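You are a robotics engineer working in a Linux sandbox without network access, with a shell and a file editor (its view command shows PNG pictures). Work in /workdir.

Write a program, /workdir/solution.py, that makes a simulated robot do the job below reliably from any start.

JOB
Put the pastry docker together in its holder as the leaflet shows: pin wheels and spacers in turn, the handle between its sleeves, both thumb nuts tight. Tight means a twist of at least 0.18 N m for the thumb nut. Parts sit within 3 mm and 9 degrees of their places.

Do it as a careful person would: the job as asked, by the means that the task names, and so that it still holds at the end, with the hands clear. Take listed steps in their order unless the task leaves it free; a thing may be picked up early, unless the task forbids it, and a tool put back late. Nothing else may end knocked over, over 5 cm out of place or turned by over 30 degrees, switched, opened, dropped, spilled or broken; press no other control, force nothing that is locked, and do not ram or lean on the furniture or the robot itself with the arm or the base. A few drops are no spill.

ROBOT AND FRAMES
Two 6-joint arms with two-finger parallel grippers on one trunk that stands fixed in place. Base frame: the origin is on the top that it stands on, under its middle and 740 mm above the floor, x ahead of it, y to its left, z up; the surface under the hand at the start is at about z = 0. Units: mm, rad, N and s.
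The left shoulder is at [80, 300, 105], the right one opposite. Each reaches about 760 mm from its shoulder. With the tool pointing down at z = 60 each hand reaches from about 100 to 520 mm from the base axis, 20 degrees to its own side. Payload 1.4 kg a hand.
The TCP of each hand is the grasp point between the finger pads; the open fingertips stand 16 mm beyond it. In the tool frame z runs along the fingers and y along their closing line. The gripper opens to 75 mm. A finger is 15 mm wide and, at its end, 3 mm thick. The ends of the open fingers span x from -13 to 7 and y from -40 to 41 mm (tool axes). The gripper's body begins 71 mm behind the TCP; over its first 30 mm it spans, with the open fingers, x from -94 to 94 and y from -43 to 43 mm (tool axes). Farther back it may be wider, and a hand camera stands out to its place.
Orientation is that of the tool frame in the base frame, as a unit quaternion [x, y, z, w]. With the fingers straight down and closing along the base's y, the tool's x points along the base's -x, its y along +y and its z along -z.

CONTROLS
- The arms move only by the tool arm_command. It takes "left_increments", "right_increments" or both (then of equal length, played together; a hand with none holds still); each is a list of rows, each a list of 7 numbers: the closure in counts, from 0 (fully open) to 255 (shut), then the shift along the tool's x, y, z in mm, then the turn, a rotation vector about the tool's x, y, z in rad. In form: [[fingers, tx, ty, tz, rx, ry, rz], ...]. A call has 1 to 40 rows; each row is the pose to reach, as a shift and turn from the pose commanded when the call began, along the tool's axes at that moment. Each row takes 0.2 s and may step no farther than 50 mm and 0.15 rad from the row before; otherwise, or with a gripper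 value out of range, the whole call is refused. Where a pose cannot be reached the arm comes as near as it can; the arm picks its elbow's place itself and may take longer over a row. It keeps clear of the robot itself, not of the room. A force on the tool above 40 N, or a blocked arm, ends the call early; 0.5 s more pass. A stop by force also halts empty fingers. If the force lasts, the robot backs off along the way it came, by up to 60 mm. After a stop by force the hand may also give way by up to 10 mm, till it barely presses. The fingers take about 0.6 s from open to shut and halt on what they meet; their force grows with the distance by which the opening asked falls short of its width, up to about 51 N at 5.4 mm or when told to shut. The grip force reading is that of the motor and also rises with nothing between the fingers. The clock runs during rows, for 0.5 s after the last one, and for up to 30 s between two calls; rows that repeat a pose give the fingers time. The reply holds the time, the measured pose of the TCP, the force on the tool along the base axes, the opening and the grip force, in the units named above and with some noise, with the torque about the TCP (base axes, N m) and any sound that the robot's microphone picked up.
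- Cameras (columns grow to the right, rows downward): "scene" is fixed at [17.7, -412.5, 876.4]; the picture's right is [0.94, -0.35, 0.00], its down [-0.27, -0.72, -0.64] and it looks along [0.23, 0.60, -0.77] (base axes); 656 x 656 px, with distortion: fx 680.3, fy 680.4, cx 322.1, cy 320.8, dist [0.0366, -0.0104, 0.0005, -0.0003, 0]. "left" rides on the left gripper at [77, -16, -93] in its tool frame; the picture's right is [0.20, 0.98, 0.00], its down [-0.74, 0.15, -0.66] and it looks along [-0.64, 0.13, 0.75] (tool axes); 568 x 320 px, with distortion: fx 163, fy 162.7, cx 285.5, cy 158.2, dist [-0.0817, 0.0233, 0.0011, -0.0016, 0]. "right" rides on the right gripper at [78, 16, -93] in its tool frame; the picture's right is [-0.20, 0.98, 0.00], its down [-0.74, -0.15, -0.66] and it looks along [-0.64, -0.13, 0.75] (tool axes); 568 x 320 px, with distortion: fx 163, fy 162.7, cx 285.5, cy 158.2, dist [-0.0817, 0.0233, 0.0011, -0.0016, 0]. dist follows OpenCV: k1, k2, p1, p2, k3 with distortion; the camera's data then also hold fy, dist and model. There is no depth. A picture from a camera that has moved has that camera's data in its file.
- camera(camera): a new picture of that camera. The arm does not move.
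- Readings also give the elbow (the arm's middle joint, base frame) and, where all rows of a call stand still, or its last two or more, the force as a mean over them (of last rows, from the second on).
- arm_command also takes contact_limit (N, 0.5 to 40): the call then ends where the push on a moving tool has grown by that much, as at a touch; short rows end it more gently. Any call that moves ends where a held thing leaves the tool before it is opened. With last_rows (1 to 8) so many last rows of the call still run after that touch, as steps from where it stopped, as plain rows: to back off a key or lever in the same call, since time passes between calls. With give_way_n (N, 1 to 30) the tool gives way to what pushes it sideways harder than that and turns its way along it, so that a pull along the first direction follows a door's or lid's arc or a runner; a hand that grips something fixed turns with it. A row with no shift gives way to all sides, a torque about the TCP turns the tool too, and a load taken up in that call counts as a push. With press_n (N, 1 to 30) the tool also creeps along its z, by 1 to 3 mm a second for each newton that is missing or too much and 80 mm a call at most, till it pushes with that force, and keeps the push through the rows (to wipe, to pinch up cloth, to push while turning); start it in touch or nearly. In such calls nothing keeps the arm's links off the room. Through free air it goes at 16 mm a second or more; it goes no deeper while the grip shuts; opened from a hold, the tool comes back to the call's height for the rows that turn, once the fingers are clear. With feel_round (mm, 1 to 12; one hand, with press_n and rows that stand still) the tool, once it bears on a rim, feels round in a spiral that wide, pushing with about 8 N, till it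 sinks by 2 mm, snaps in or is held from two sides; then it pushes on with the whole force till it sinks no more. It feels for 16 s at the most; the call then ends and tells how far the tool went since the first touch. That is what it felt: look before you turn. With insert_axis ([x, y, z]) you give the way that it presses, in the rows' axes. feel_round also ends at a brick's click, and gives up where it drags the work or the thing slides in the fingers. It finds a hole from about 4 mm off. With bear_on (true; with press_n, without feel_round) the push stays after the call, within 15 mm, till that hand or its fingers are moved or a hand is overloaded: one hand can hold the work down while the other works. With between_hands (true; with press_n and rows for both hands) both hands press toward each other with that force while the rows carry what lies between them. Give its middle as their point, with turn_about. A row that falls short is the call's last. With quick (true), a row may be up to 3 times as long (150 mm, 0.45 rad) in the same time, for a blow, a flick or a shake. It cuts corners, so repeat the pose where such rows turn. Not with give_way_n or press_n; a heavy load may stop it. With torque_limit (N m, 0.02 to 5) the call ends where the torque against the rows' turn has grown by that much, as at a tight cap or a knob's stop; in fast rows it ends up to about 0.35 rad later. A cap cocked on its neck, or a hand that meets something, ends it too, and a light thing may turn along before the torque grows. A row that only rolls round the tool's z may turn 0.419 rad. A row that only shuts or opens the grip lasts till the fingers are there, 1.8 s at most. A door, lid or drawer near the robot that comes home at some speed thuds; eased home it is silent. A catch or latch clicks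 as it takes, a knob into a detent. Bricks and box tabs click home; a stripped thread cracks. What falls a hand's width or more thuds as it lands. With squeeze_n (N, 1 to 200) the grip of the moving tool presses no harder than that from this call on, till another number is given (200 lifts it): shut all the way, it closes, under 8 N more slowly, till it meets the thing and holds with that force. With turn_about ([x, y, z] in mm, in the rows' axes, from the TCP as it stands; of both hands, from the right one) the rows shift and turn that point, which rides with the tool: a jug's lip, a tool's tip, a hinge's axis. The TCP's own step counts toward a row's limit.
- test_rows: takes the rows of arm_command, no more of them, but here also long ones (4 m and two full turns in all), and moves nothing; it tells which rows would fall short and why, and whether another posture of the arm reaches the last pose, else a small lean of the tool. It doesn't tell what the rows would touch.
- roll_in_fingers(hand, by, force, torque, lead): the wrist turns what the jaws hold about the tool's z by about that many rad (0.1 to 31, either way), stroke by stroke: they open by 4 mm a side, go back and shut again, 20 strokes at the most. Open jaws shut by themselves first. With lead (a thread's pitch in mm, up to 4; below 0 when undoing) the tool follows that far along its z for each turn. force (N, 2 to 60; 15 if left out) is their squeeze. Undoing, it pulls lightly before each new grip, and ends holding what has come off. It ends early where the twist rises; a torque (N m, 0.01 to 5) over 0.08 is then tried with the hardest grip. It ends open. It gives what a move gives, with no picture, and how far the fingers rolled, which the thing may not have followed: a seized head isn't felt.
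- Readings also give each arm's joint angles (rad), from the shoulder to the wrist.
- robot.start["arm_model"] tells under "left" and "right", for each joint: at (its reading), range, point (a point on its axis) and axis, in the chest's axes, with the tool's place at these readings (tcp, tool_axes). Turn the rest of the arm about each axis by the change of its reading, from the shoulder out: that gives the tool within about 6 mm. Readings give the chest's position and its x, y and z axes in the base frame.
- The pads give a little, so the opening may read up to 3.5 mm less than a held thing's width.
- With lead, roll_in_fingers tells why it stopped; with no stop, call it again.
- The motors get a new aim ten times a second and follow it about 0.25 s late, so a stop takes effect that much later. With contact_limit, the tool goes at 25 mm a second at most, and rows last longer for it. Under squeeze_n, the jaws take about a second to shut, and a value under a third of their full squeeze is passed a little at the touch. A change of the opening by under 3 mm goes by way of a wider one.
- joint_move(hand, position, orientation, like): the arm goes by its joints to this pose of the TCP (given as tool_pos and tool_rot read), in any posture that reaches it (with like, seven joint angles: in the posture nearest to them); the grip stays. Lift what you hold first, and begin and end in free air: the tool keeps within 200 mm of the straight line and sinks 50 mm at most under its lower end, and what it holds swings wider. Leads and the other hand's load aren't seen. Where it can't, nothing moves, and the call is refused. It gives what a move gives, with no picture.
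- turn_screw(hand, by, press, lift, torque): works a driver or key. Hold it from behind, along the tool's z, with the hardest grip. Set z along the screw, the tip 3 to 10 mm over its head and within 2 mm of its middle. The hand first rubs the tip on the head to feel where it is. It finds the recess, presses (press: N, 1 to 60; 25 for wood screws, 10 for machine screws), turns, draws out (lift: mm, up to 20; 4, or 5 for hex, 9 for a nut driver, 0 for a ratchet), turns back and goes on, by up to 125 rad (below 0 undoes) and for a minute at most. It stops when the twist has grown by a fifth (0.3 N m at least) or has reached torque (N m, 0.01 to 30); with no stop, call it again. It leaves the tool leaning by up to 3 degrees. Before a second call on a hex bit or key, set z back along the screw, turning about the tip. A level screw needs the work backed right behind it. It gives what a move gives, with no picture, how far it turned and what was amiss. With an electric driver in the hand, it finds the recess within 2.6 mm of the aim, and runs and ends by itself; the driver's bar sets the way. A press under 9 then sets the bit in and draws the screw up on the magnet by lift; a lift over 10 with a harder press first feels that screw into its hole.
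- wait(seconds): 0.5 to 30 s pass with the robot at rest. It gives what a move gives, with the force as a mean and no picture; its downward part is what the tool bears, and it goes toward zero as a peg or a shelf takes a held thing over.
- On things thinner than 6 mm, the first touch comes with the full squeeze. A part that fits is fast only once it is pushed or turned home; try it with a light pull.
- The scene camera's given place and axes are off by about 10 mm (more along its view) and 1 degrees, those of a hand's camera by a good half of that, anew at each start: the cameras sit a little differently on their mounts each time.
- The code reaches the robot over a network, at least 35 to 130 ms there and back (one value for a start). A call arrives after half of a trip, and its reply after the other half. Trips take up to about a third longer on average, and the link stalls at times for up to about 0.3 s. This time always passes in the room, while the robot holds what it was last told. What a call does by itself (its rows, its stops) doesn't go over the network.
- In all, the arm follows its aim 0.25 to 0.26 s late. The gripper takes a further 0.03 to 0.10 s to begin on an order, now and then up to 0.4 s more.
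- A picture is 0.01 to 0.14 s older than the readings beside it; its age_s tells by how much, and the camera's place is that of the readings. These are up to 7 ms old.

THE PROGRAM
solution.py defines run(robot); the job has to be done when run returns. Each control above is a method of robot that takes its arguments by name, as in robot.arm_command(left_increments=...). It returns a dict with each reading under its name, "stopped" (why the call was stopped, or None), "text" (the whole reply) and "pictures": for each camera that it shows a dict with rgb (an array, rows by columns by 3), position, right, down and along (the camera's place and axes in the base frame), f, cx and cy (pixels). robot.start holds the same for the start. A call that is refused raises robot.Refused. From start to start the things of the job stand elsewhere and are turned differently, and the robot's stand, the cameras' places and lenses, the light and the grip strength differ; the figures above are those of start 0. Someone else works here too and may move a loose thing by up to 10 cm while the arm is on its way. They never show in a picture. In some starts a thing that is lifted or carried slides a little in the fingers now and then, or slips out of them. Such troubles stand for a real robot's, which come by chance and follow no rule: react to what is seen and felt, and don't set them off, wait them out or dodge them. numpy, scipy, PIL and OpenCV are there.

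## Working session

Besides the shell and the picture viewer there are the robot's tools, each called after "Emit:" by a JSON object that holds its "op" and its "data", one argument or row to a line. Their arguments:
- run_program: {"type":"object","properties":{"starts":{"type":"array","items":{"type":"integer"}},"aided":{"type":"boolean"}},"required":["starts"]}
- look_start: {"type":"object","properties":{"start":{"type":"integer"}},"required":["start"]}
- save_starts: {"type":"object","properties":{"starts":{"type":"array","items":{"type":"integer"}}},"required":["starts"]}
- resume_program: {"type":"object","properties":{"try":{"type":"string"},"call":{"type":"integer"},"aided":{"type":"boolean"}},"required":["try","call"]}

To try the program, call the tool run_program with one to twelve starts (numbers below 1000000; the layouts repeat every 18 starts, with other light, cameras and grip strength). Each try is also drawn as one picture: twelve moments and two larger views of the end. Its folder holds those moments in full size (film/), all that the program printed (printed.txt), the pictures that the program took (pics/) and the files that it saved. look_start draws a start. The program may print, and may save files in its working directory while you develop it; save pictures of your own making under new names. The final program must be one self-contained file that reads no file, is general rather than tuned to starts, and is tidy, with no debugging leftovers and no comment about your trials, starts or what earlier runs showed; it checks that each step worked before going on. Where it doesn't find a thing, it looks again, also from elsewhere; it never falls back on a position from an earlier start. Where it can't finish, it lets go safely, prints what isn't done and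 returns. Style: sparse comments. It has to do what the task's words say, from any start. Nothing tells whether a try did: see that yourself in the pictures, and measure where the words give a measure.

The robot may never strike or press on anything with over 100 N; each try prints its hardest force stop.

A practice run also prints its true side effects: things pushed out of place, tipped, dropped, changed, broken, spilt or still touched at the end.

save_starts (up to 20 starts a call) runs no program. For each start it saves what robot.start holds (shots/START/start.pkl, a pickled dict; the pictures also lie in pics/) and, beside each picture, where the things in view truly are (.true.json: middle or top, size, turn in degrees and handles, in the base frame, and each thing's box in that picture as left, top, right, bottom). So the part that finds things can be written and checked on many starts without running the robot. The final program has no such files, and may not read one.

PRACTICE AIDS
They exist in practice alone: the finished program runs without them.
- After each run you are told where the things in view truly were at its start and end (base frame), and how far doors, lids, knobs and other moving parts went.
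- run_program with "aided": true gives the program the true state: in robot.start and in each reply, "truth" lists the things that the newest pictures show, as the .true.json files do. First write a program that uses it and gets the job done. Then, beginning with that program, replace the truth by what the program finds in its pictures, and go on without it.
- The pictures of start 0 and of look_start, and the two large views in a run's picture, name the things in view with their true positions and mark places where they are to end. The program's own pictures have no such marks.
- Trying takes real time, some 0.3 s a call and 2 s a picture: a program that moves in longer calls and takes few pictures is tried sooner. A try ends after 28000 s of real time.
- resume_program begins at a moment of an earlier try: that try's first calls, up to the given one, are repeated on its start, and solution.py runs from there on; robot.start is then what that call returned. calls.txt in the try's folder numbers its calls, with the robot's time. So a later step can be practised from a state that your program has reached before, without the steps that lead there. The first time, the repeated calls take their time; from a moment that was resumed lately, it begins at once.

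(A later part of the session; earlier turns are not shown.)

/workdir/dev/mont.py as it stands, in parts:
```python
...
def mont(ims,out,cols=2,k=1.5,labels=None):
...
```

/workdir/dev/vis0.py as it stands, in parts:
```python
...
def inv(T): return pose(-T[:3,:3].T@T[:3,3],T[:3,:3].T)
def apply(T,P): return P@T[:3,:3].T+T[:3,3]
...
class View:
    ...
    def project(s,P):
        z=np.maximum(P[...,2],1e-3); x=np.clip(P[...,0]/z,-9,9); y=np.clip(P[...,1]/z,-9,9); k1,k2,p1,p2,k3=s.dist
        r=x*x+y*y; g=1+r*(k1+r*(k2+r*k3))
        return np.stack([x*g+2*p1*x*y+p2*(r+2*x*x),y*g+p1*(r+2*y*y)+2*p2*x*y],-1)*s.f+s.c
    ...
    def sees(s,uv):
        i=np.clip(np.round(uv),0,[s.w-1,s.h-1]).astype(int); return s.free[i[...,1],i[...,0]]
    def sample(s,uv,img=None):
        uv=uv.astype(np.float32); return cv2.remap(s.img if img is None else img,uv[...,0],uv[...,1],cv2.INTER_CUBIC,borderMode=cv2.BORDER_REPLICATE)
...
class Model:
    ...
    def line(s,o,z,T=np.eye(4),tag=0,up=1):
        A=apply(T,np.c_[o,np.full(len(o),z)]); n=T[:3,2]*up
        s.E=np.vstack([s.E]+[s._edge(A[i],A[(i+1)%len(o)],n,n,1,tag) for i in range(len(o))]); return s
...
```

View /workdir/v/a.png

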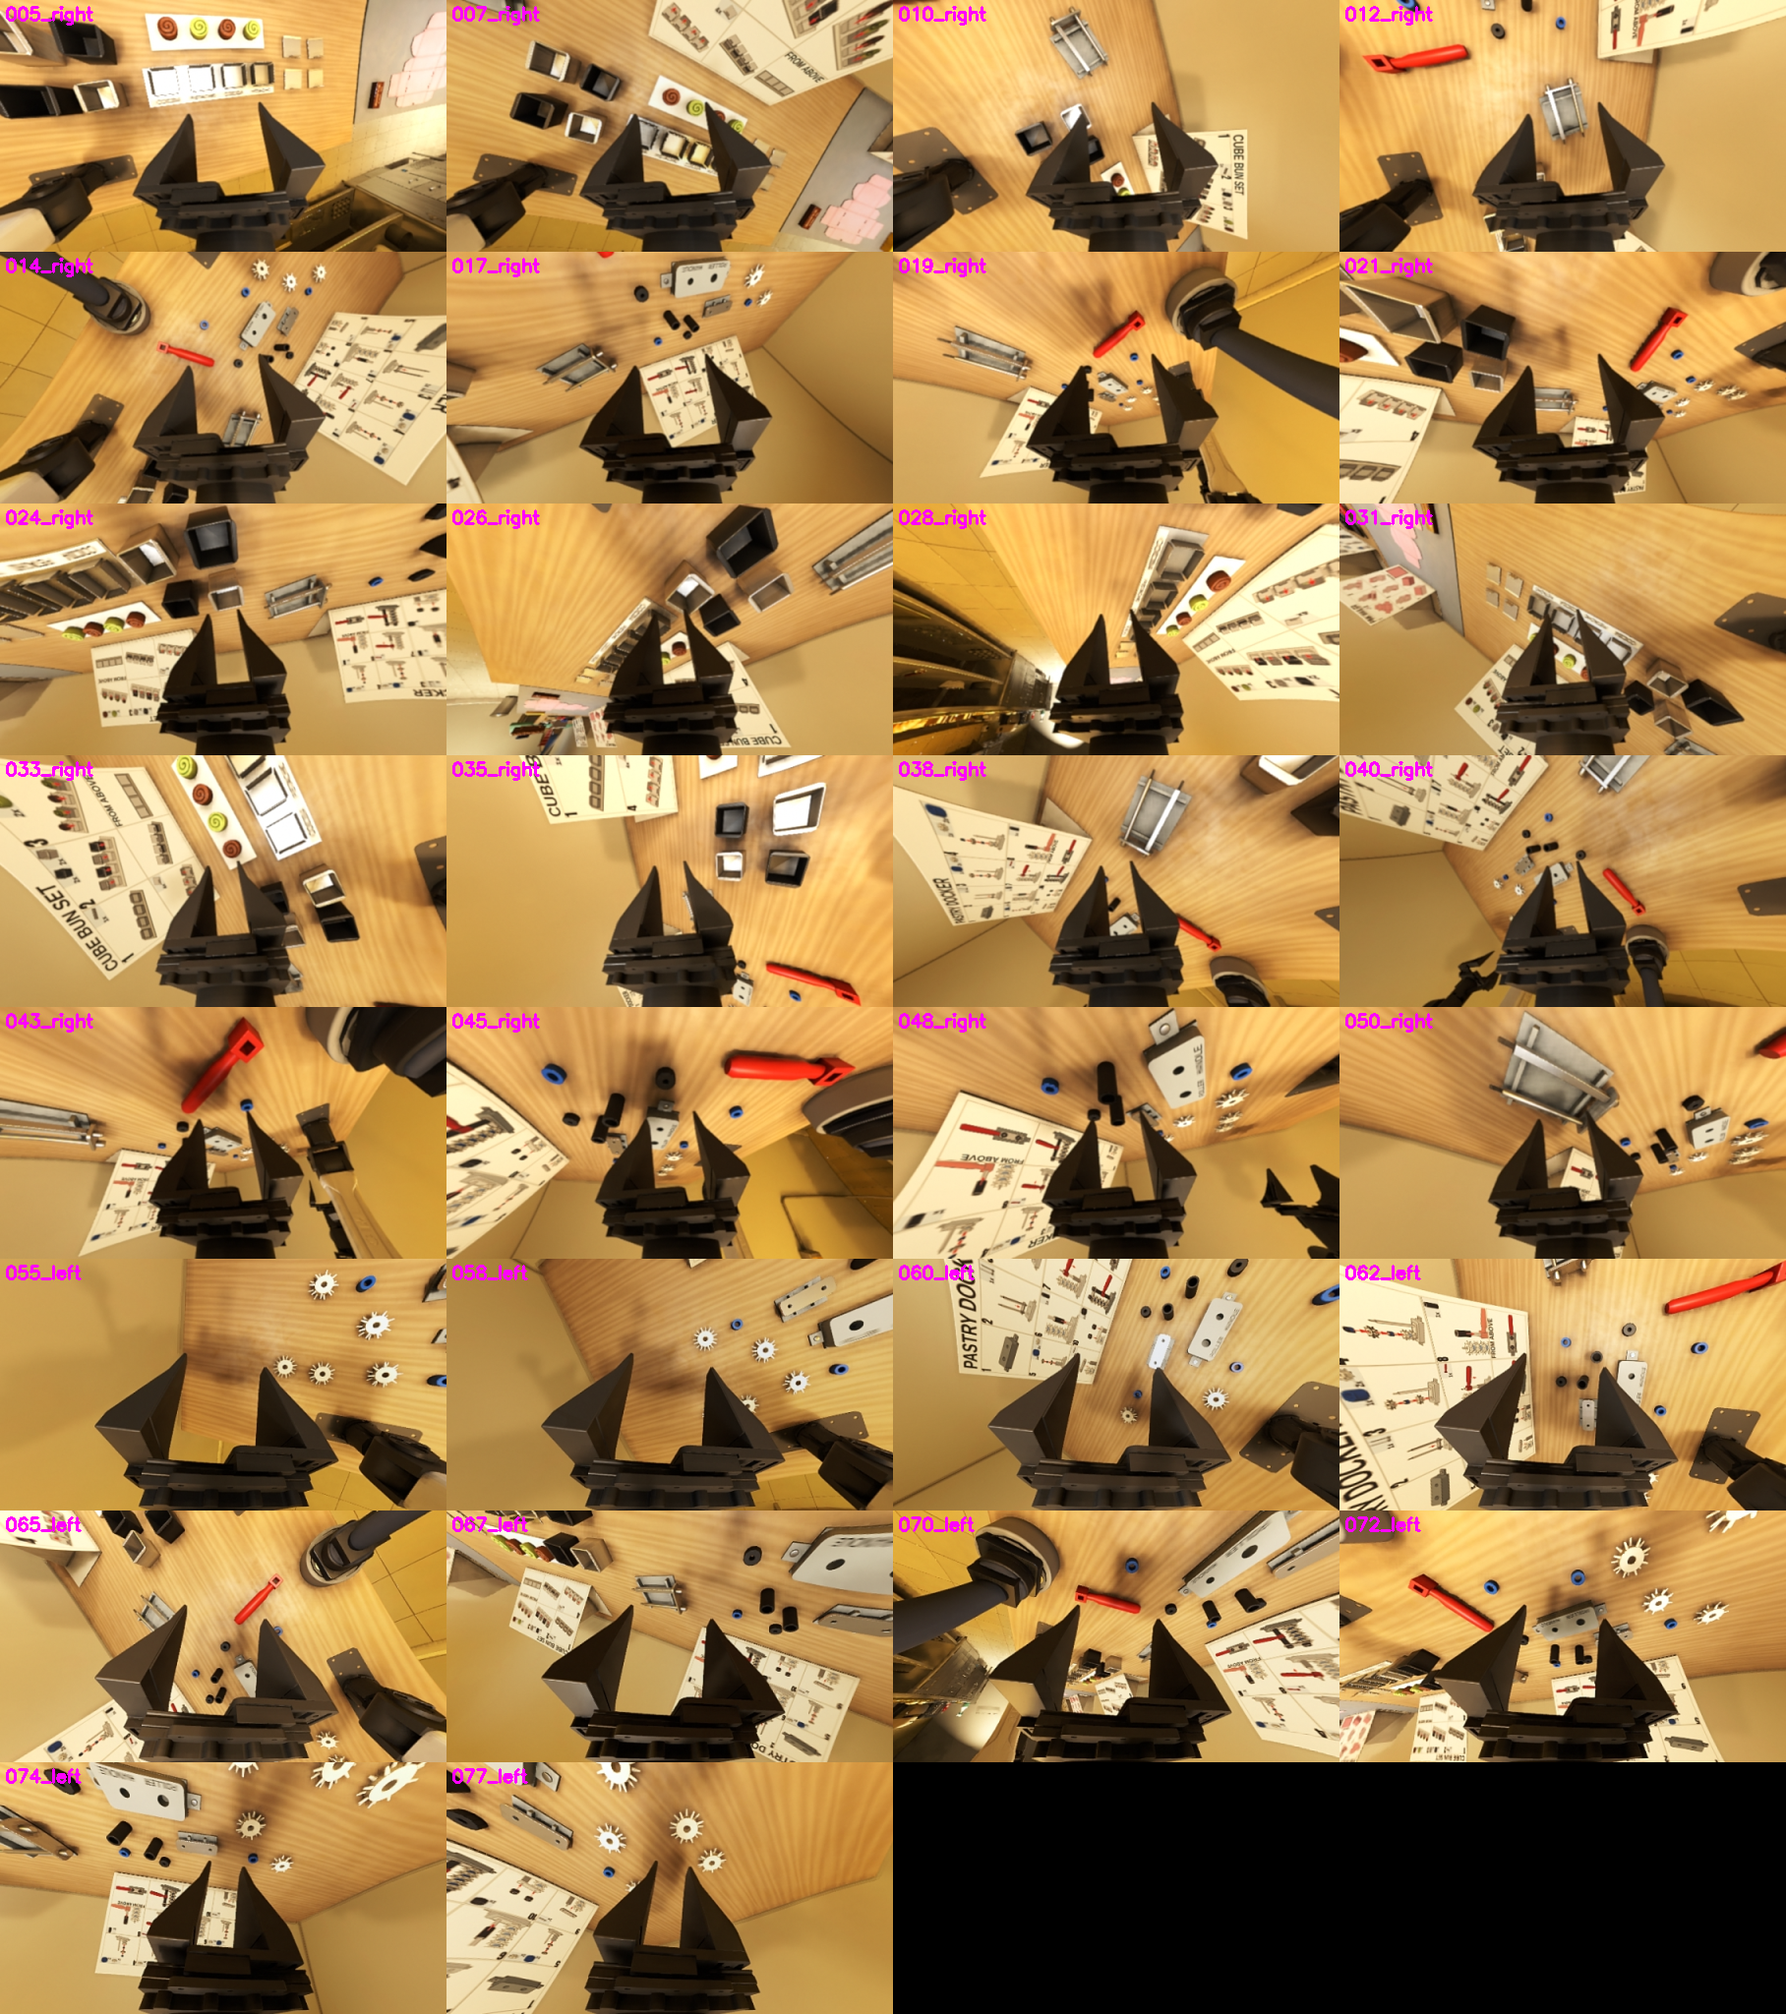

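Emit:
{"op": "run_program", "data": {
  "starts": [2,3,4,5,6,7,8,9],
  "aided": true
}}

```text
start 2: the program ran to its end; ended at 136 s after 97 calls; force stops 0; side effects: none; picture: runs/023_start2/film.png
truly, at the start (base frame, mm): docker frame middle [354.0, -154.0, 24.0], turned -178.0 degrees; pin wheel middle [156.0, 242.0, 7.0], turned 61.0 degrees; spacer ring middle [313.0, 567.0, 6.0], turned -87.0 degrees; pin wheel middle [250.0, 318.0, 7.0], turned 128.0 degrees; spacer ring middle [121.0, 590.0, 6.0], turned -57.0 degrees; pin wheel middle [262.0, 439.0, 7.0], turned 152.0 degrees; spacer ring middle [166.0, 467.0, 6.0], turned -80.0 degrees; pin wheel middle [344.0, 495.0, 7.0], turned -178.0 degrees; spacer ring middle [454.0, 350.0, 6.0], turned 63.0 degrees; pin wheel middle [390.0, 354.0, 7.0], turned -168.0 degrees; long sleeve middle [342.0, 205.0, 24.0], turned 115.0 degrees; long sleeve middle [446.0, 146.0, 24.0], turned 67.0 degrees; docker handle middle [125.0, 6.0, 12.0], turned 89.0 degrees; cheek plate middle [416.0, 225.0, 16.0], turned -116.0 degrees; thumb nut middle [261.0, 35.0, 7.0], turned 37.0 degrees; thumb nut middle [340.0, 60.0, 7.0], turned 122.0 degrees
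truly, at the end (base frame, mm): docker frame middle [354.0, -154.0, 24.0], turned -178.0 degrees; pin wheel middle [156.0, 242.0, 7.0], turned 61.0 degrees; spacer ring middle [313.0, 567.0, 6.0], turned -87.0 degrees; pin wheel middle [250.0, 318.0, 7.0], turned 128.0 degrees; spacer ring middle [121.0, 590.0, 6.0], turned -57.0 degrees; pin wheel middle [262.0, 439.0, 7.0], turned 152.0 degrees; spacer ring middle [166.0, 467.0, 6.0], turned -80.0 degrees; pin wheel middle [344.0, 495.0, 7.0], turned -178.0 degrees; spacer ring middle [454.0, 350.0, 6.0], turned 63.0 degrees; pin wheel middle [390.0, 354.0, 7.0], turned -168.0 degrees; long sleeve middle [342.0, 205.0, 24.0], turned 115.0 degrees; long sleeve middle [446.0, 146.0, 24.0], turned 67.0 degrees; docker handle middle [125.0, 6.0, 12.0], turned 89.0 degrees; cheek plate middle [416.0, 225.0, 16.0], turned -116.0 degrees; thumb nut middle [261.0, 35.0, 7.0], turned 37.0 degrees; thumb nut middle [340.0, 60.0, 7.0], turned 122.0 degrees
right 3 56.2
left 11 134.5

start 3: the program ran to its end; ended at 140 s after 98 calls; force stops 0; side effects: none; picture: runs/023_start3/film.png
truly, at the start (base frame, mm): docker frame middle [439.0, -248.0, 24.0], turned 165.0 degrees; pin wheel middle [196.0, 187.0, 7.0], turned 120.0 degrees; spacer ring middle [448.0, 2.0, 6.0], turned -85.0 degrees; pin wheel middle [264.0, 292.0, 7.0], turned 128.0 degrees; pin wheel middle [290.0, 427.0, 7.0], turned 141.0 degrees; spacer ring middle [337.0, 158.0, 6.0], turned 144.0 degrees; pin wheel middle [369.0, 341.0, 7.0], turned -175.0 degrees; spacer ring middle [396.0, 448.0, 6.0], turned -56.0 degrees; pin wheel middle [369.0, 266.0, 7.0], turned -6.0 degrees; long sleeve middle [386.0, -5.0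, 24.0], turned 90.0 degrees; long sleeve middle [490.0, -1.0, 24.0], turned 106.0 degrees; docker handle middle [266.0, -112.0, 12.0], turned -99.0 degrees; cheek plate middle [420.0, 105.0, 16.0], turned -76.0 degrees; thumb nut middle [374.0, -52.0, 7.0], turned 113.0 degrees; thumb nut middle [445.0, -55.0, 7.0], turned 83.0 degrees; drying board middle [437.0, -255.0, 10.0], turned -105.0 degrees
truly, at the end (base frame, mm): docker frame middle [439.0, -248.0, 24.0], turned 165.0 degrees; pin wheel middle [196.0, 187.0, 7.0], turned 120.0 degrees; spacer ring middle [448.0, 2.0, 6.0], turned -85.0 degrees; pin wheel middle [264.0, 292.0, 7.0], turned 128.0 degrees; spacer ring middle [134.0, 365.0, 6.0], turned 139.0 degrees; pin wheel middle [290.0, 427.0, 7.0], turned 141.0 degrees; spacer ring middle [337.0, 158.0, 6.0], turned 144.0 degrees; pin wheel middle [369.0, 341.0, 7.0], turned -175.0 degrees; spacer ring middle [396.0, 448.0, 6.0], turned -56.0 degrees; pin wheel middle [369.0, 266.0, 7.0], turned -6.0 degrees; long sleeve middle [386.0, -5.0, 24.0], turned 90.0 degrees; long sleeve middle [490.0, -1.0, 24.0], turned 106.0 degrees; docker handle middle [266.0, -112.0, 12.0], turned -99.0 degrees; cheek plate middle [420.0, 105.0, 16.0], turned -76.0 degrees; thumb nut middle [374.0, -52.0, 7.0], turned 113.0 degrees; thumb nut middle [445.0, -55.0, 7.0], turned 83.0 degrees
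right 6 66.2
left 9 137.0

start 4: the program ran to its end; ended at 148 s after 100 calls; force stops 0; side effects: none; picture: runs/023_start4/film.png
truly, at the start (base frame, mm): docker frame middle [449.0, -230.0, 24.0], turned 180.0 degrees; pin wheel middle [211.0, 111.0, 7.0], turned 128.0 degrees; spacer ring middle [463.0, 191.0, 6.0], turned 156.0 degrees; pin wheel middle [160.0, 254.0, 7.0], turned -20.0 degrees; spacer ring middle [378.0, 79.0, 6.0], turned -65.0 degrees; pin wheel middle [189.0, 421.0, 7.0], turned 137.0 degrees; spacer ring middle [330.0, 463.0, 6.0], turned -124.0 degrees; pin wheel middle [247.0, 304.0, 7.0], turned 158.0 degrees; spacer ring middle [470.0, 374.0, 6.0], turned -82.0 degrees; pin wheel middle [405.0, 279.0, 7.0], turned 161.0 degrees; long sleeve middle [380.0, 19.0, 24.0], turned 14.0 degrees; long sleeve middle [414.0, -98.0, 24.0], turned 103.0 degrees; docker handle middle [163.0, -154.0, 12.0], turned -17.0 degrees; cheek plate middle [445.0, 88.0, 16.0], turned -73.0 degrees; thumb nut middle [292.0, -46.0, 7.0], turned -142.0 degrees; thumb nut middle [306.0, -164.0, 7.0], turned 103.0 degrees
truly, at the end (base frame, mm): docker frame middle [449.0, -230.0, 24.0], turned 180.0 degrees; pin wheel middle [211.0, 111.0, 7.0], turned 128.0 degrees; spacer ring middle [463.0, 191.0, 6.0], turned 156.0 degrees; pin wheel middle [160.0, 254.0, 7.0], turned -20.0 degrees; spacer ring middle [378.0, 79.0, 6.0], turned -65.0 degrees; pin wheel middle [189.0, 421.0, 7.0], turned 137.0 degrees; spacer ring middle [330.0, 463.0, 6.0], turned -124.0 degrees; pin wheel middle [247.0, 304.0, 7.0], turned 158.0 degrees; spacer ring middle [470.0, 374.0, 6.0], turned -82.0 degrees; pin wheel middle [405.0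, 279.0, 7.0], turned 161.0 degrees; long sleeve middle [380.0, 19.0, 24.0], turned 14.0 degrees; long sleeve middle [414.0, -98.0, 24.0], turned 103.0 degrees; docker handle middle [163.0, -154.0, 12.0], turned -17.0 degrees; cheek plate middle [445.0, 88.0, 16.0], turned -73.0 degrees; thumb nut middle [292.0, -46.0, 7.0], turned -142.0 degrees; thumb nut middle [306.0, -164.0, 7.0], turned 103.0 degrees
right 6 69.2
left 10 143.9

start 5: the program ran to its end; ended at 127 s after 87 calls; force stops 0; side effects: none; picture: runs/023_start5/film.png
truly, at the start (base frame, mm): docker frame middle [413.0, 75.0, 24.0], turned -175.0 degrees; pin wheel middle [241.0, 498.0, 7.0], turned 87.0 degrees; spacer ring middle [82.0, 690.0, 6.0], turned 23.0 degrees; pin wheel middle [239.0, 595.0, 7.0], turned 108.0 degrees; spacer ring middle [383.0, 506.0, 6.0], turned -49.0 degrees; pin wheel middle [285.0, 726.0, 7.0], turned 173.0 degrees; spacer ring middle [151.0, 575.0, 6.0], turned 113.0 degrees; pin wheel middle [442.0, 609.0, 7.0], turned 152.0 degrees; spacer ring middle [248.0, 801.0, 6.0], turned 89.0 degrees; pin wheel middle [451.0, 471.0, 7.0], turned -163.0 degrees; long sleeve middle [407.0, 290.0, 24.0], turned 27.0 degrees; long sleeve middle [434.0, 192.0, 24.0], turned 102.0 degrees; docker handle middle [182.0, 191.0, 12.0], turned -74.0 degrees; cheek plate middle [399.0, 375.0, 16.0], turned -70.0 degrees; thumb nut middle [258.0, 280.0, 7.0], turned 79.0 degrees; cocoa dough coil middle [376.0, -345.0, 22.0], turned -130.0 degrees
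truly, at the end (base frame, mm): pin wheel middle [241.0, 498.0, 7.0], turned 87.0 degrees; spacer ring middle [82.0, 690.0, 6.0], turned 23.0 degrees; pin wheel middle [239.0, 595.0, 7.0], turned 108.0 degrees; spacer ring middle [383.0, 506.0, 6.0], turned -49.0 degrees; pin wheel middle [285.0, 726.0, 7.0], turned 173.0 degrees; spacer ring middle [151.0, 575.0, 6.0], turned 113.0 degrees; pin wheel middle [442.0, 609.0, 7.0], turned 152.0 degrees; spacer ring middle [248.0, 801.0, 6.0], turned 89.0 degrees; pin wheel middle [451.0, 471.0, 7.0], turned -163.0 degrees; docker handle middle [182.0, 191.0, 12.0], turned -74.0 degrees; thumb nut middle [269.0, 172.0, 7.0], turned 77.0 degrees; tin rack middle [252.0, -450.0, 15.0], turned -90.0 degrees; sliding lid middle [241.0, -705.0, 13.0], turned -93.0 degrees; pistachio dough coil middle [376.0, -555.0, 22.0], turned 160.0 degrees; cocoa dough coil middle [376.0, -485.0, 22.0], turned 90.0 degrees; pastry board middle [376.0, -450.0, 4.0], turned -90.0 degrees
right 1 53.1
left 8 125.5

start 6: the program ran to its end; ended at 135 s after 96 calls; force stops 0; side effects: none; picture: runs/023_start6/film.png
truly, at the start (base frame, mm): docker frame middle [442.0, -253.0, 24.0], turned 172.0 degrees; pin wheel middle [266.0, 187.0, 7.0], turned 110.0 degrees; pin wheel middle [139.0, 180.0, 7.0], turned 127.0 degrees; spacer ring middle [363.0, 355.0, 6.0], turned 23.0 degrees; pin wheel middle [266.0, 363.0, 7.0], turned 161.0 degrees; spacer ring middle [155.0, 437.0, 6.0], turned 40.0 degrees; pin wheel middle [436.0, 336.0, 7.0], turned 169.0 degrees; spacer ring middle [332.0, 171.0, 6.0], turned 22.0 degrees; pin wheel middle [362.0, 242.0, 7.0], turned 176.0 degrees; long sleeve middle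 [430.0, 9.0, 24.0], turned 98.0 degrees; long sleeve middle [371.0, 12.0, 24.0], turned 125.0 degrees; docker handle middle [290.0, -240.0, 12.0], turned -159.0 degrees; cheek plate middle [403.0, 150.0, 16.0], turned -96.0 degrees; thumb nut middle [380.0, -54.0, 7.0], turned 100.0 degrees; thumb nut middle [365.0, -127.0, 7.0], turned 125.0 degrees; drying board middle [441.0, -260.0, 10.0], turned -98.0 degrees
truly, at the end (base frame, mm): docker frame middle [442.0, -253.0, 24.0], turned 172.0 degrees; pin wheel middle [266.0, 187.0, 7.0], turned 110.0 degrees; spacer ring middle [121.0, 362.0, 6.0], turned -100.0 degrees; pin wheel middle [139.0, 180.0, 7.0], turned 127.0 degrees; spacer ring middle [363.0, 355.0, 6.0], turned 23.0 degrees; pin wheel middle [266.0, 363.0, 7.0], turned 161.0 degrees; spacer ring middle [155.0, 437.0, 6.0], turned 40.0 degrees; pin wheel middle [436.0, 336.0, 7.0], turned 169.0 degrees; spacer ring middle [332.0, 171.0, 6.0], turned 22.0 degrees; pin wheel middle [362.0, 242.0, 7.0], turned 176.0 degrees; long sleeve middle [430.0, 9.0, 24.0], turned 98.0 degrees; long sleeve middle [371.0, 12.0, 24.0], turned 125.0 degrees; docker handle middle [290.0, -240.0, 12.0], turned -159.0 degrees; cheek plate middle [403.0, 150.0, 16.0], turned -96.0 degrees; thumb nut middle [380.0, -54.0, 7.0], turned 100.0 degrees; thumb nut middle [365.0, -127.0, 7.0], turned 125.0 degrees
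right 7 65.2
left 7 131.9

start 7: the program ran to its end; ended at 140 s after 100 calls; force stops 0; side effects: none; picture: runs/023_start7/film.png
truly, at the start (base frame, mm): docker frame middle [398.0, -231.0, 24.0], turned 179.0 degrees; pin wheel middle [192.0, 205.0, 7.0], turned 94.0 degrees; spacer ring middle [127.0, 113.0, 6.0], turned -111.0 degrees; pin wheel middle [248.0, 292.0, 7.0], turned 117.0 degrees; spacer ring middle [462.0, 49.0, 6.0], turned -83.0 degrees; pin wheel middle [294.0, 439.0, 7.0], turned 131.0 degrees; spacer ring middle [505.0, 362.0, 6.0], turned -132.0 degrees; pin wheel middle [417.0, 342.0, 7.0], turned 146.0 degrees; spacer ring middle [613.0, 338.0, 6.0], turned 158.0 degrees; pin wheel middle [290.0, 203.0, 7.0], turned -179.0 degrees; long sleeve middle [404.0, 67.0, 24.0], turned -48.0 degrees; long sleeve middle [465.0, -55.0, 24.0], turned 94.0 degrees; docker handle middle [168.0, -160.0, 12.0], turned -126.0 degrees; cheek plate middle [379.0, 154.0, 16.0], turned -75.0 degrees; thumb nut middle [426.0, 4.0, 7.0], turned 90.0 degrees; thumb nut middle [338.0, -61.0, 7.0], turned -77.0 degrees
truly, at the end (base frame, mm): docker frame middle [398.0, -231.0, 24.0], turned 179.0 degrees; pin wheel middle [192.0, 205.0, 7.0], turned 94.0 degrees; spacer ring middle [127.0, 113.0, 6.0], turned -111.0 degrees; pin wheel middle [248.0, 292.0, 7.0], turned 117.0 degrees; spacer ring middle [462.0, 49.0, 6.0], turned -83.0 degrees; pin wheel middle [294.0, 439.0, 7.0], turned 131.0 degrees; spacer ring middle [505.0, 362.0, 6.0], turned -132.0 degrees; pin wheel middle [417.0, 342.0, 7.0], turned 146.0 degrees; spacer ring middle [613.0, 338.0, 6.0], turned 158.0 degrees; pin wheel middle [290.0,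 203.0, 7.0], turned -179.0 degrees; long sleeve middle [404.0, 67.0, 24.0], turned -48.0 degrees; long sleeve middle [465.0, -55.0, 24.0], turned 94.0 degrees; docker handle middle [168.0, -160.0, 12.0], turned -126.0 degrees; cheek plate middle [379.0, 154.0, 16.0], turned -75.0 degrees; thumb nut middle [426.0, 4.0, 7.0], turned 90.0 degrees; thumb nut middle [338.0, -61.0, 7.0], turned -77.0 degrees
right 8 69.5
left 8 137.5

start 8: the program crashed; ended at 3 s after 1 calls; force stops 0; side effects: none; picture: runs/023_start8/film.png
truly, at the start (base frame, mm): docker frame middle [421.0, -321.0, 24.0], turned 165.0 degrees; pin wheel middle [147.0, 41.0, 7.0], turned 62.0 degrees; spacer ring middle [194.0, -68.0, 6.0], turned 98.0 degrees; pin wheel middle [250.0, 107.0, 7.0], turned 136.0 degrees; spacer ring middle [356.0, 77.0, 6.0], turned -2.0 degrees; pin wheel middle [156.0, 285.0, 7.0], turned 147.0 degrees; spacer ring middle [484.0, 338.0, 6.0], turned 14.0 degrees; pin wheel middle [246.0, 201.0, 7.0], turned 167.0 degrees; spacer ring middle [105.0, 180.0, 6.0], turned 120.0 degrees; pin wheel middle [386.0, 190.0, 7.0], turned -170.0 degrees; long sleeve middle [409.0, -47.0, 24.0], turned 120.0 degrees; long sleeve middle [422.0, -159.0, 24.0], turned 118.0 degrees; docker handle middle [144.0, -143.0, 12.0], turned -164.0 degrees; cheek plate middle [346.0, -36.0, 16.0], turned -90.0 degrees; thumb nut middle [261.0, -129.0, 7.0], turned 73.0 degrees; thumb nut middle [310.0, -236.0, 7.0], turned 76.0 degrees
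truly, at the end (base frame, mm): docker frame middle [421.0, -321.0, 24.0], turned 165.0 degrees; pin wheel middle [147.0, 41.0, 7.0], turned 62.0 degrees; spacer ring middle [194.0, -68.0, 6.0], turned 98.0 degrees; pin wheel middle [250.0, 107.0, 7.0], turned 136.0 degrees; spacer ring middle [356.0, 77.0, 6.0], turned -2.0 degrees; pin wheel middle [156.0, 285.0, 7.0], turned 147.0 degrees; spacer ring middle [484.0, 338.0, 6.0], turned 14.0 degrees; pin wheel middle [246.0, 201.0, 7.0], turned 167.0 degrees; spacer ring middle [105.0, 180.0, 6.0], turned 120.0 degrees; pin wheel middle [386.0, 190.0, 7.0], turned -170.0 degrees; long sleeve middle [409.0, -47.0, 24.0], turned 120.0 degrees; long sleeve middle [422.0, -159.0, 24.0], turned 118.0 degrees; docker handle middle [144.0, -143.0, 12.0], turned -164.0 degrees; cheek plate middle [346.0, -36.0, 16.0], turned -90.0 degrees; thumb nut middle [261.0, -129.0, 7.0], turned 73.0 degrees; thumb nut middle [310.0, -236.0, 7.0], turned 76.0 degrees
Traceback (most recent call last):
  File "solution.py", line 349, in run
    try: f(r)
         ~^^^
  File "solution.py", line 368, in run
    park(arms[0]); rng = np.random.default_rng(int(robot.start['left_tool_pos'][2] * 10))
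    ~~~~^^^^^^^^^
  File "solution.py", line 363, in park
    def park(a): a.travel(a.chain.stance(80 * a.outward, 230, 330, 15), blocks(a, 85))
                 ~~~~~~~~^^^^^^^^^^^^^^^^^^^^^^^^^^^^^^^^^^^^^^^^^^^^^^^^^^^^^^^^^^^^^
  File "solution.py", line 311, in travel
    raise Setback(f"the arm was held up: {stopped}")
<run_path>.Setback: the arm was held up: stopped in row 10 (left hand): the arm was blocked; the commanded pose is now the measured one

start 9: the program crashed; ended at 3 s after 1 calls; force stops 0; side effects: none; picture: runs/023_start9/film.png
truly, at the start (base frame, mm): docker frame middle [387.0, -327.0, 24.0], turned 176.0 degrees; pin wheel middle [175.0, 9.0, 7.0], turned 96.0 degrees; spacer ring middle [355.0, 31.0, 6.0], turned 149.0 degrees; pin wheel middle [249.0, 106.0, 7.0], turned 131.0 degrees; spacer ring middle [351.0, 348.0, 6.0], turned 99.0 degrees; pin wheel middle [243.0, 256.0, 7.0], turned 143.0 degrees; spacer ring middle [467.0, 228.0, 6.0], turned 177.0 degrees; pin wheel middle [350.0, 250.0, 7.0], turned 140.0 degrees; spacer ring middle [138.0, 126.0, 6.0], turned -134.0 degrees; pin wheel middle [364.0, 139.0, 7.0], turned -143.0 degrees; long sleeve middle [355.0, -53.0, 24.0], turned -15.0 degrees; long sleeve middle [482.0, -121.0, 24.0], turned 62.0 degrees; docker handle middle [175.0, -352.0, 12.0], turned -91.0 degrees; cheek plate middle [428.0, 33.0, 16.0], turned -76.0 degrees; thumb nut middle [342.0, -159.0, 7.0], turned 83.0 degrees; thumb nut middle [243.0, -214.0, 7.0], turned 71.0 degrees
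truly, at the end (base frame, mm): docker frame middle [387.0, -327.0, 24.0], turned 176.0 degrees; pin wheel middle [175.0, 9.0, 7.0], turned 96.0 degrees; spacer ring middle [355.0, 31.0, 6.0], turned 149.0 degrees; pin wheel middle [249.0, 106.0, 7.0], turned 131.0 degrees; spacer ring middle [351.0, 348.0, 6.0], turned 99.0 degrees; pin wheel middle [243.0, 256.0, 7.0], turned 143.0 degrees; spacer ring middle [467.0, 228.0, 6.0], turned 177.0 degrees; pin wheel middle [350.0, 250.0, 7.0], turned 140.0 degrees; spacer ring middle [138.0, 126.0, 6.0], turned -134.0 degrees; pin wheel middle [364.0, 139.0, 7.0], turned -143.0 degrees; long sleeve middle [355.0, -53.0, 24.0], turned -15.0 degrees; long sleeve middle [482.0, -121.0, 24.0], turned 62.0 degrees; docker handle middle [175.0, -352.0, 12.0], turned -91.0 degrees; cheek plate middle [428.0, 33.0, 16.0], turned -76.0 degrees; thumb nut middle [342.0, -159.0, 7.0], turned 83.0 degrees; thumb nut middle [243.0, -214.0, 7.0], turned 71.0 degrees
Traceback (most recent call last):
  File "solution.py", line 349, in run
    try: f(r)
         ~^^^
  File "solution.py", line 368, in run
    park(arms[0]); rng = np.random.default_rng(int(robot.start['left_tool_pos'][2] * 10))
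    ~~~~^^^^^^^^^
  File "solution.py", line 363, in park
    def park(a): a.travel(a.chain.stance(80 * a.outward, 230, 330, 15), blocks(a, 85))
                 ~~~~~~~~^^^^^^^^^^^^^^^^^^^^^^^^^^^^^^^^^^^^^^^^^^^^^^^^^^^^^^^^^^^^^
  File "solution.py", line 311, in travel
    raise Setback(f"the arm was held up: {stopped}")
<run_path>.Setback: the arm was held up: stopped in row 12 (left hand): the arm was blocked; the commanded pose is now the measured one
```

```bash
ls -la --time-style=full-iso /workdir/runs/023_*/log.pkl
```

```text
-rw-r--r-- 1 agent agent 381160 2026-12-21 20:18:06.608381142 +0000 /workdir/runs/023_start2/log.pkl
-rw-r--r-- 1 agent agent 384531 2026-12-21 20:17:47.940380180 +0000 /workdir/runs/023_start3/log.pkl
-rw-r--r-- 1 agent agent 394231 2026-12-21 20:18:11.464381392 +0000 /workdir/runs/023_start4/log.pkl
-rw-r--r-- 1 agent agent 342887 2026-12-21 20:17:44.696380013 +0000 /workdir/runs/023_start5/log.pkl
-rw-r--r-- 1 agent agent 376523 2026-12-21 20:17:48.472380207 +0000 /workdir/runs/023_start6/log.pkl
-rw-r--r-- 1 agent agent 391305 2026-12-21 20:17:52.052380392 +0000 /workdir/runs/023_start7/log.pkl
-rw-r--r-- 1 agent agent  12464 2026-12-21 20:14:29.383856548 +0000 /workdir/runs/023_start8/log.pkl
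-rw-r--r-- 1 agent agent  12466 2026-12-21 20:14:49.929705374 +0000 /workdir/runs/023_start9/log.pkl
```

```bash
cd /workdir; for s in 8 9; do python3 - <<E
import pickle
L=pickle.load(open('runs/023_start$s/log.pkl','rb')); print(L[1][2]['text'][:700])
E
done; python3 - <<'E'
import cv2,sys,glob
sys.path.insert(0,'/workdir/dev')
from mont import mont
f=[sorted(glob.glob(f'/workdir/runs/023_start{s}/film/*'))[-1] for s in (8,9)]+['/workdir/shots/10/pics/000_left.png','/workdir/shots/9/pics/000_left.png']
mont([cv2.imread(x) for x in f],'/workdir/v/a.png',2,1.2)
E
```

```text
time: 2.6
left_tool_pos: [243.2, 498.8, 158.3]
left_tool_rot: [-0.397, 0.915, 0.028, 0.066]
left_contact_force: [-2.7, -2.7, -1.8]
left_wrist_torque: [-0.01, 0.04, 0.04]
left_grip_width: 74.9
left_finger_force: 0.0
left_joint angles: [-0.826, 0.037, 0.0, 1.642, 1.321, 1.567, -0.007]
left_elbow: [78.0, 318.8, 370.5]
right_tool_pos: [397.3, -298.0, 131.1]
right_tool_rot: [-0.006, 1.0, 0.002, -0.002]
right_contact_force: [0.3, 0.1, -0.3]
right_wrist_torque: [0.03, 0.0, -0.02]
right_grip_width: 74.8
right_finger_force: 0.0
right_joint angles: [0.003, 0.435, 0.0, 1.269, 1.44, 1.566, -0.007]
right_elbow: [189.3, -299.7, 343.7]
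left joints allow a turn about the tool's z of: [2.094, -2.094]
the lef
time: 3.0
left_tool_pos: [218.3, 497.7, 163.5]
left_tool_rot: [-0.436, 0.896, 0.004, 0.083]
left_contact_force: [0.2, -4.1, -1.1]
left_wrist_torque: [-0.09, -0.04, 0.0]
left_grip_width: 75.2
left_finger_force: 0.1
left_joint angles: [-0.937, -0.031, 0.0, 1.691, 1.333, 1.501, -0.026]
left_elbow: [67.9, 308.1, 368.7]
right_tool_pos: [397.1, -298.4, 132.2]
right_tool_rot: [-0.006, 1.0, 0.002, -0.002]
right_contact_force: [-0.1, 0.7, 0.9]
right_wrist_torque: [0.0, 0.02, 0.01]
right_grip_width: 75.0
right_finger_force: 0.1
right_joint angles: [0.003, 0.435, 0.0, 1.267, 1.443, 1.567, -0.007]
right_elbow: [190.1, -294.3, 347.1]
left joints allow a turn about the tool's z of: [2.094, -2.094]
the lef
```

View /workdir/v/a.png

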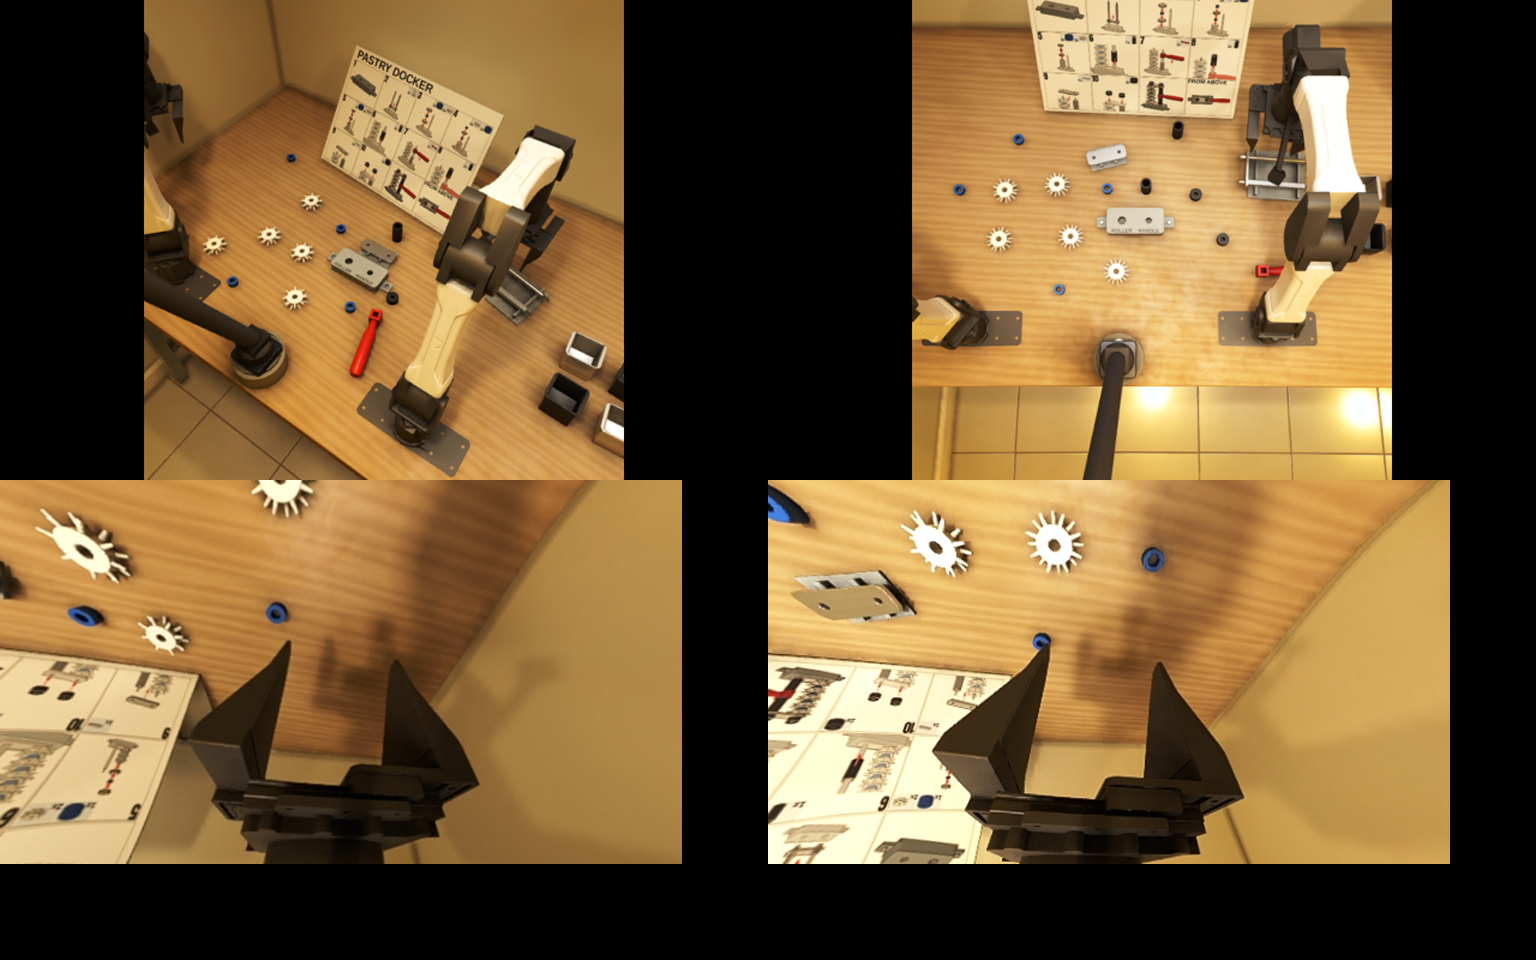

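```bash
cd /workdir/dev; cat > t2.py <<'E'
import pickle,cv2,numpy as np
from vis0 import *
from mont import mont
ims=[]
xs,ys=np.meshgrid(np.arange(900,100,-2.5),np.arange(1000,100,-2.5),indexing='ij'); P=np.stack([xs,ys,0*xs],-1)
for s in range(18):
    d=pickle.load(open(f'../shots/{s}/start.pkl','rb')); v=View(d['pictures']['left']); C=apply(inv(v.T),P); uv=v.project(C); im=v.sample(uv)*((C[...,2]>10)&v.sees(uv))[...,None]
    im=np.ascontiguousarray(im[...,::-1].clip(0,255).astype(np.uint8))
    for y in range(400,1000,100): cv2.line(im,(int((1000-y)/2.5),0),(int((1000-y)/2.5),320),(255,0,0) if y==600 else (255,255,0),1)
    for x in (500,700): cv2.line(im,(0,int((900-x)/2.5)),(360,int((900-x)/2.5)),(0,255,0),1)
    ims.append(im)
mont(ims,'../v/a.png',5,1,list(range(18)))
E
python3 t2.py
```

```text
(no output)
```

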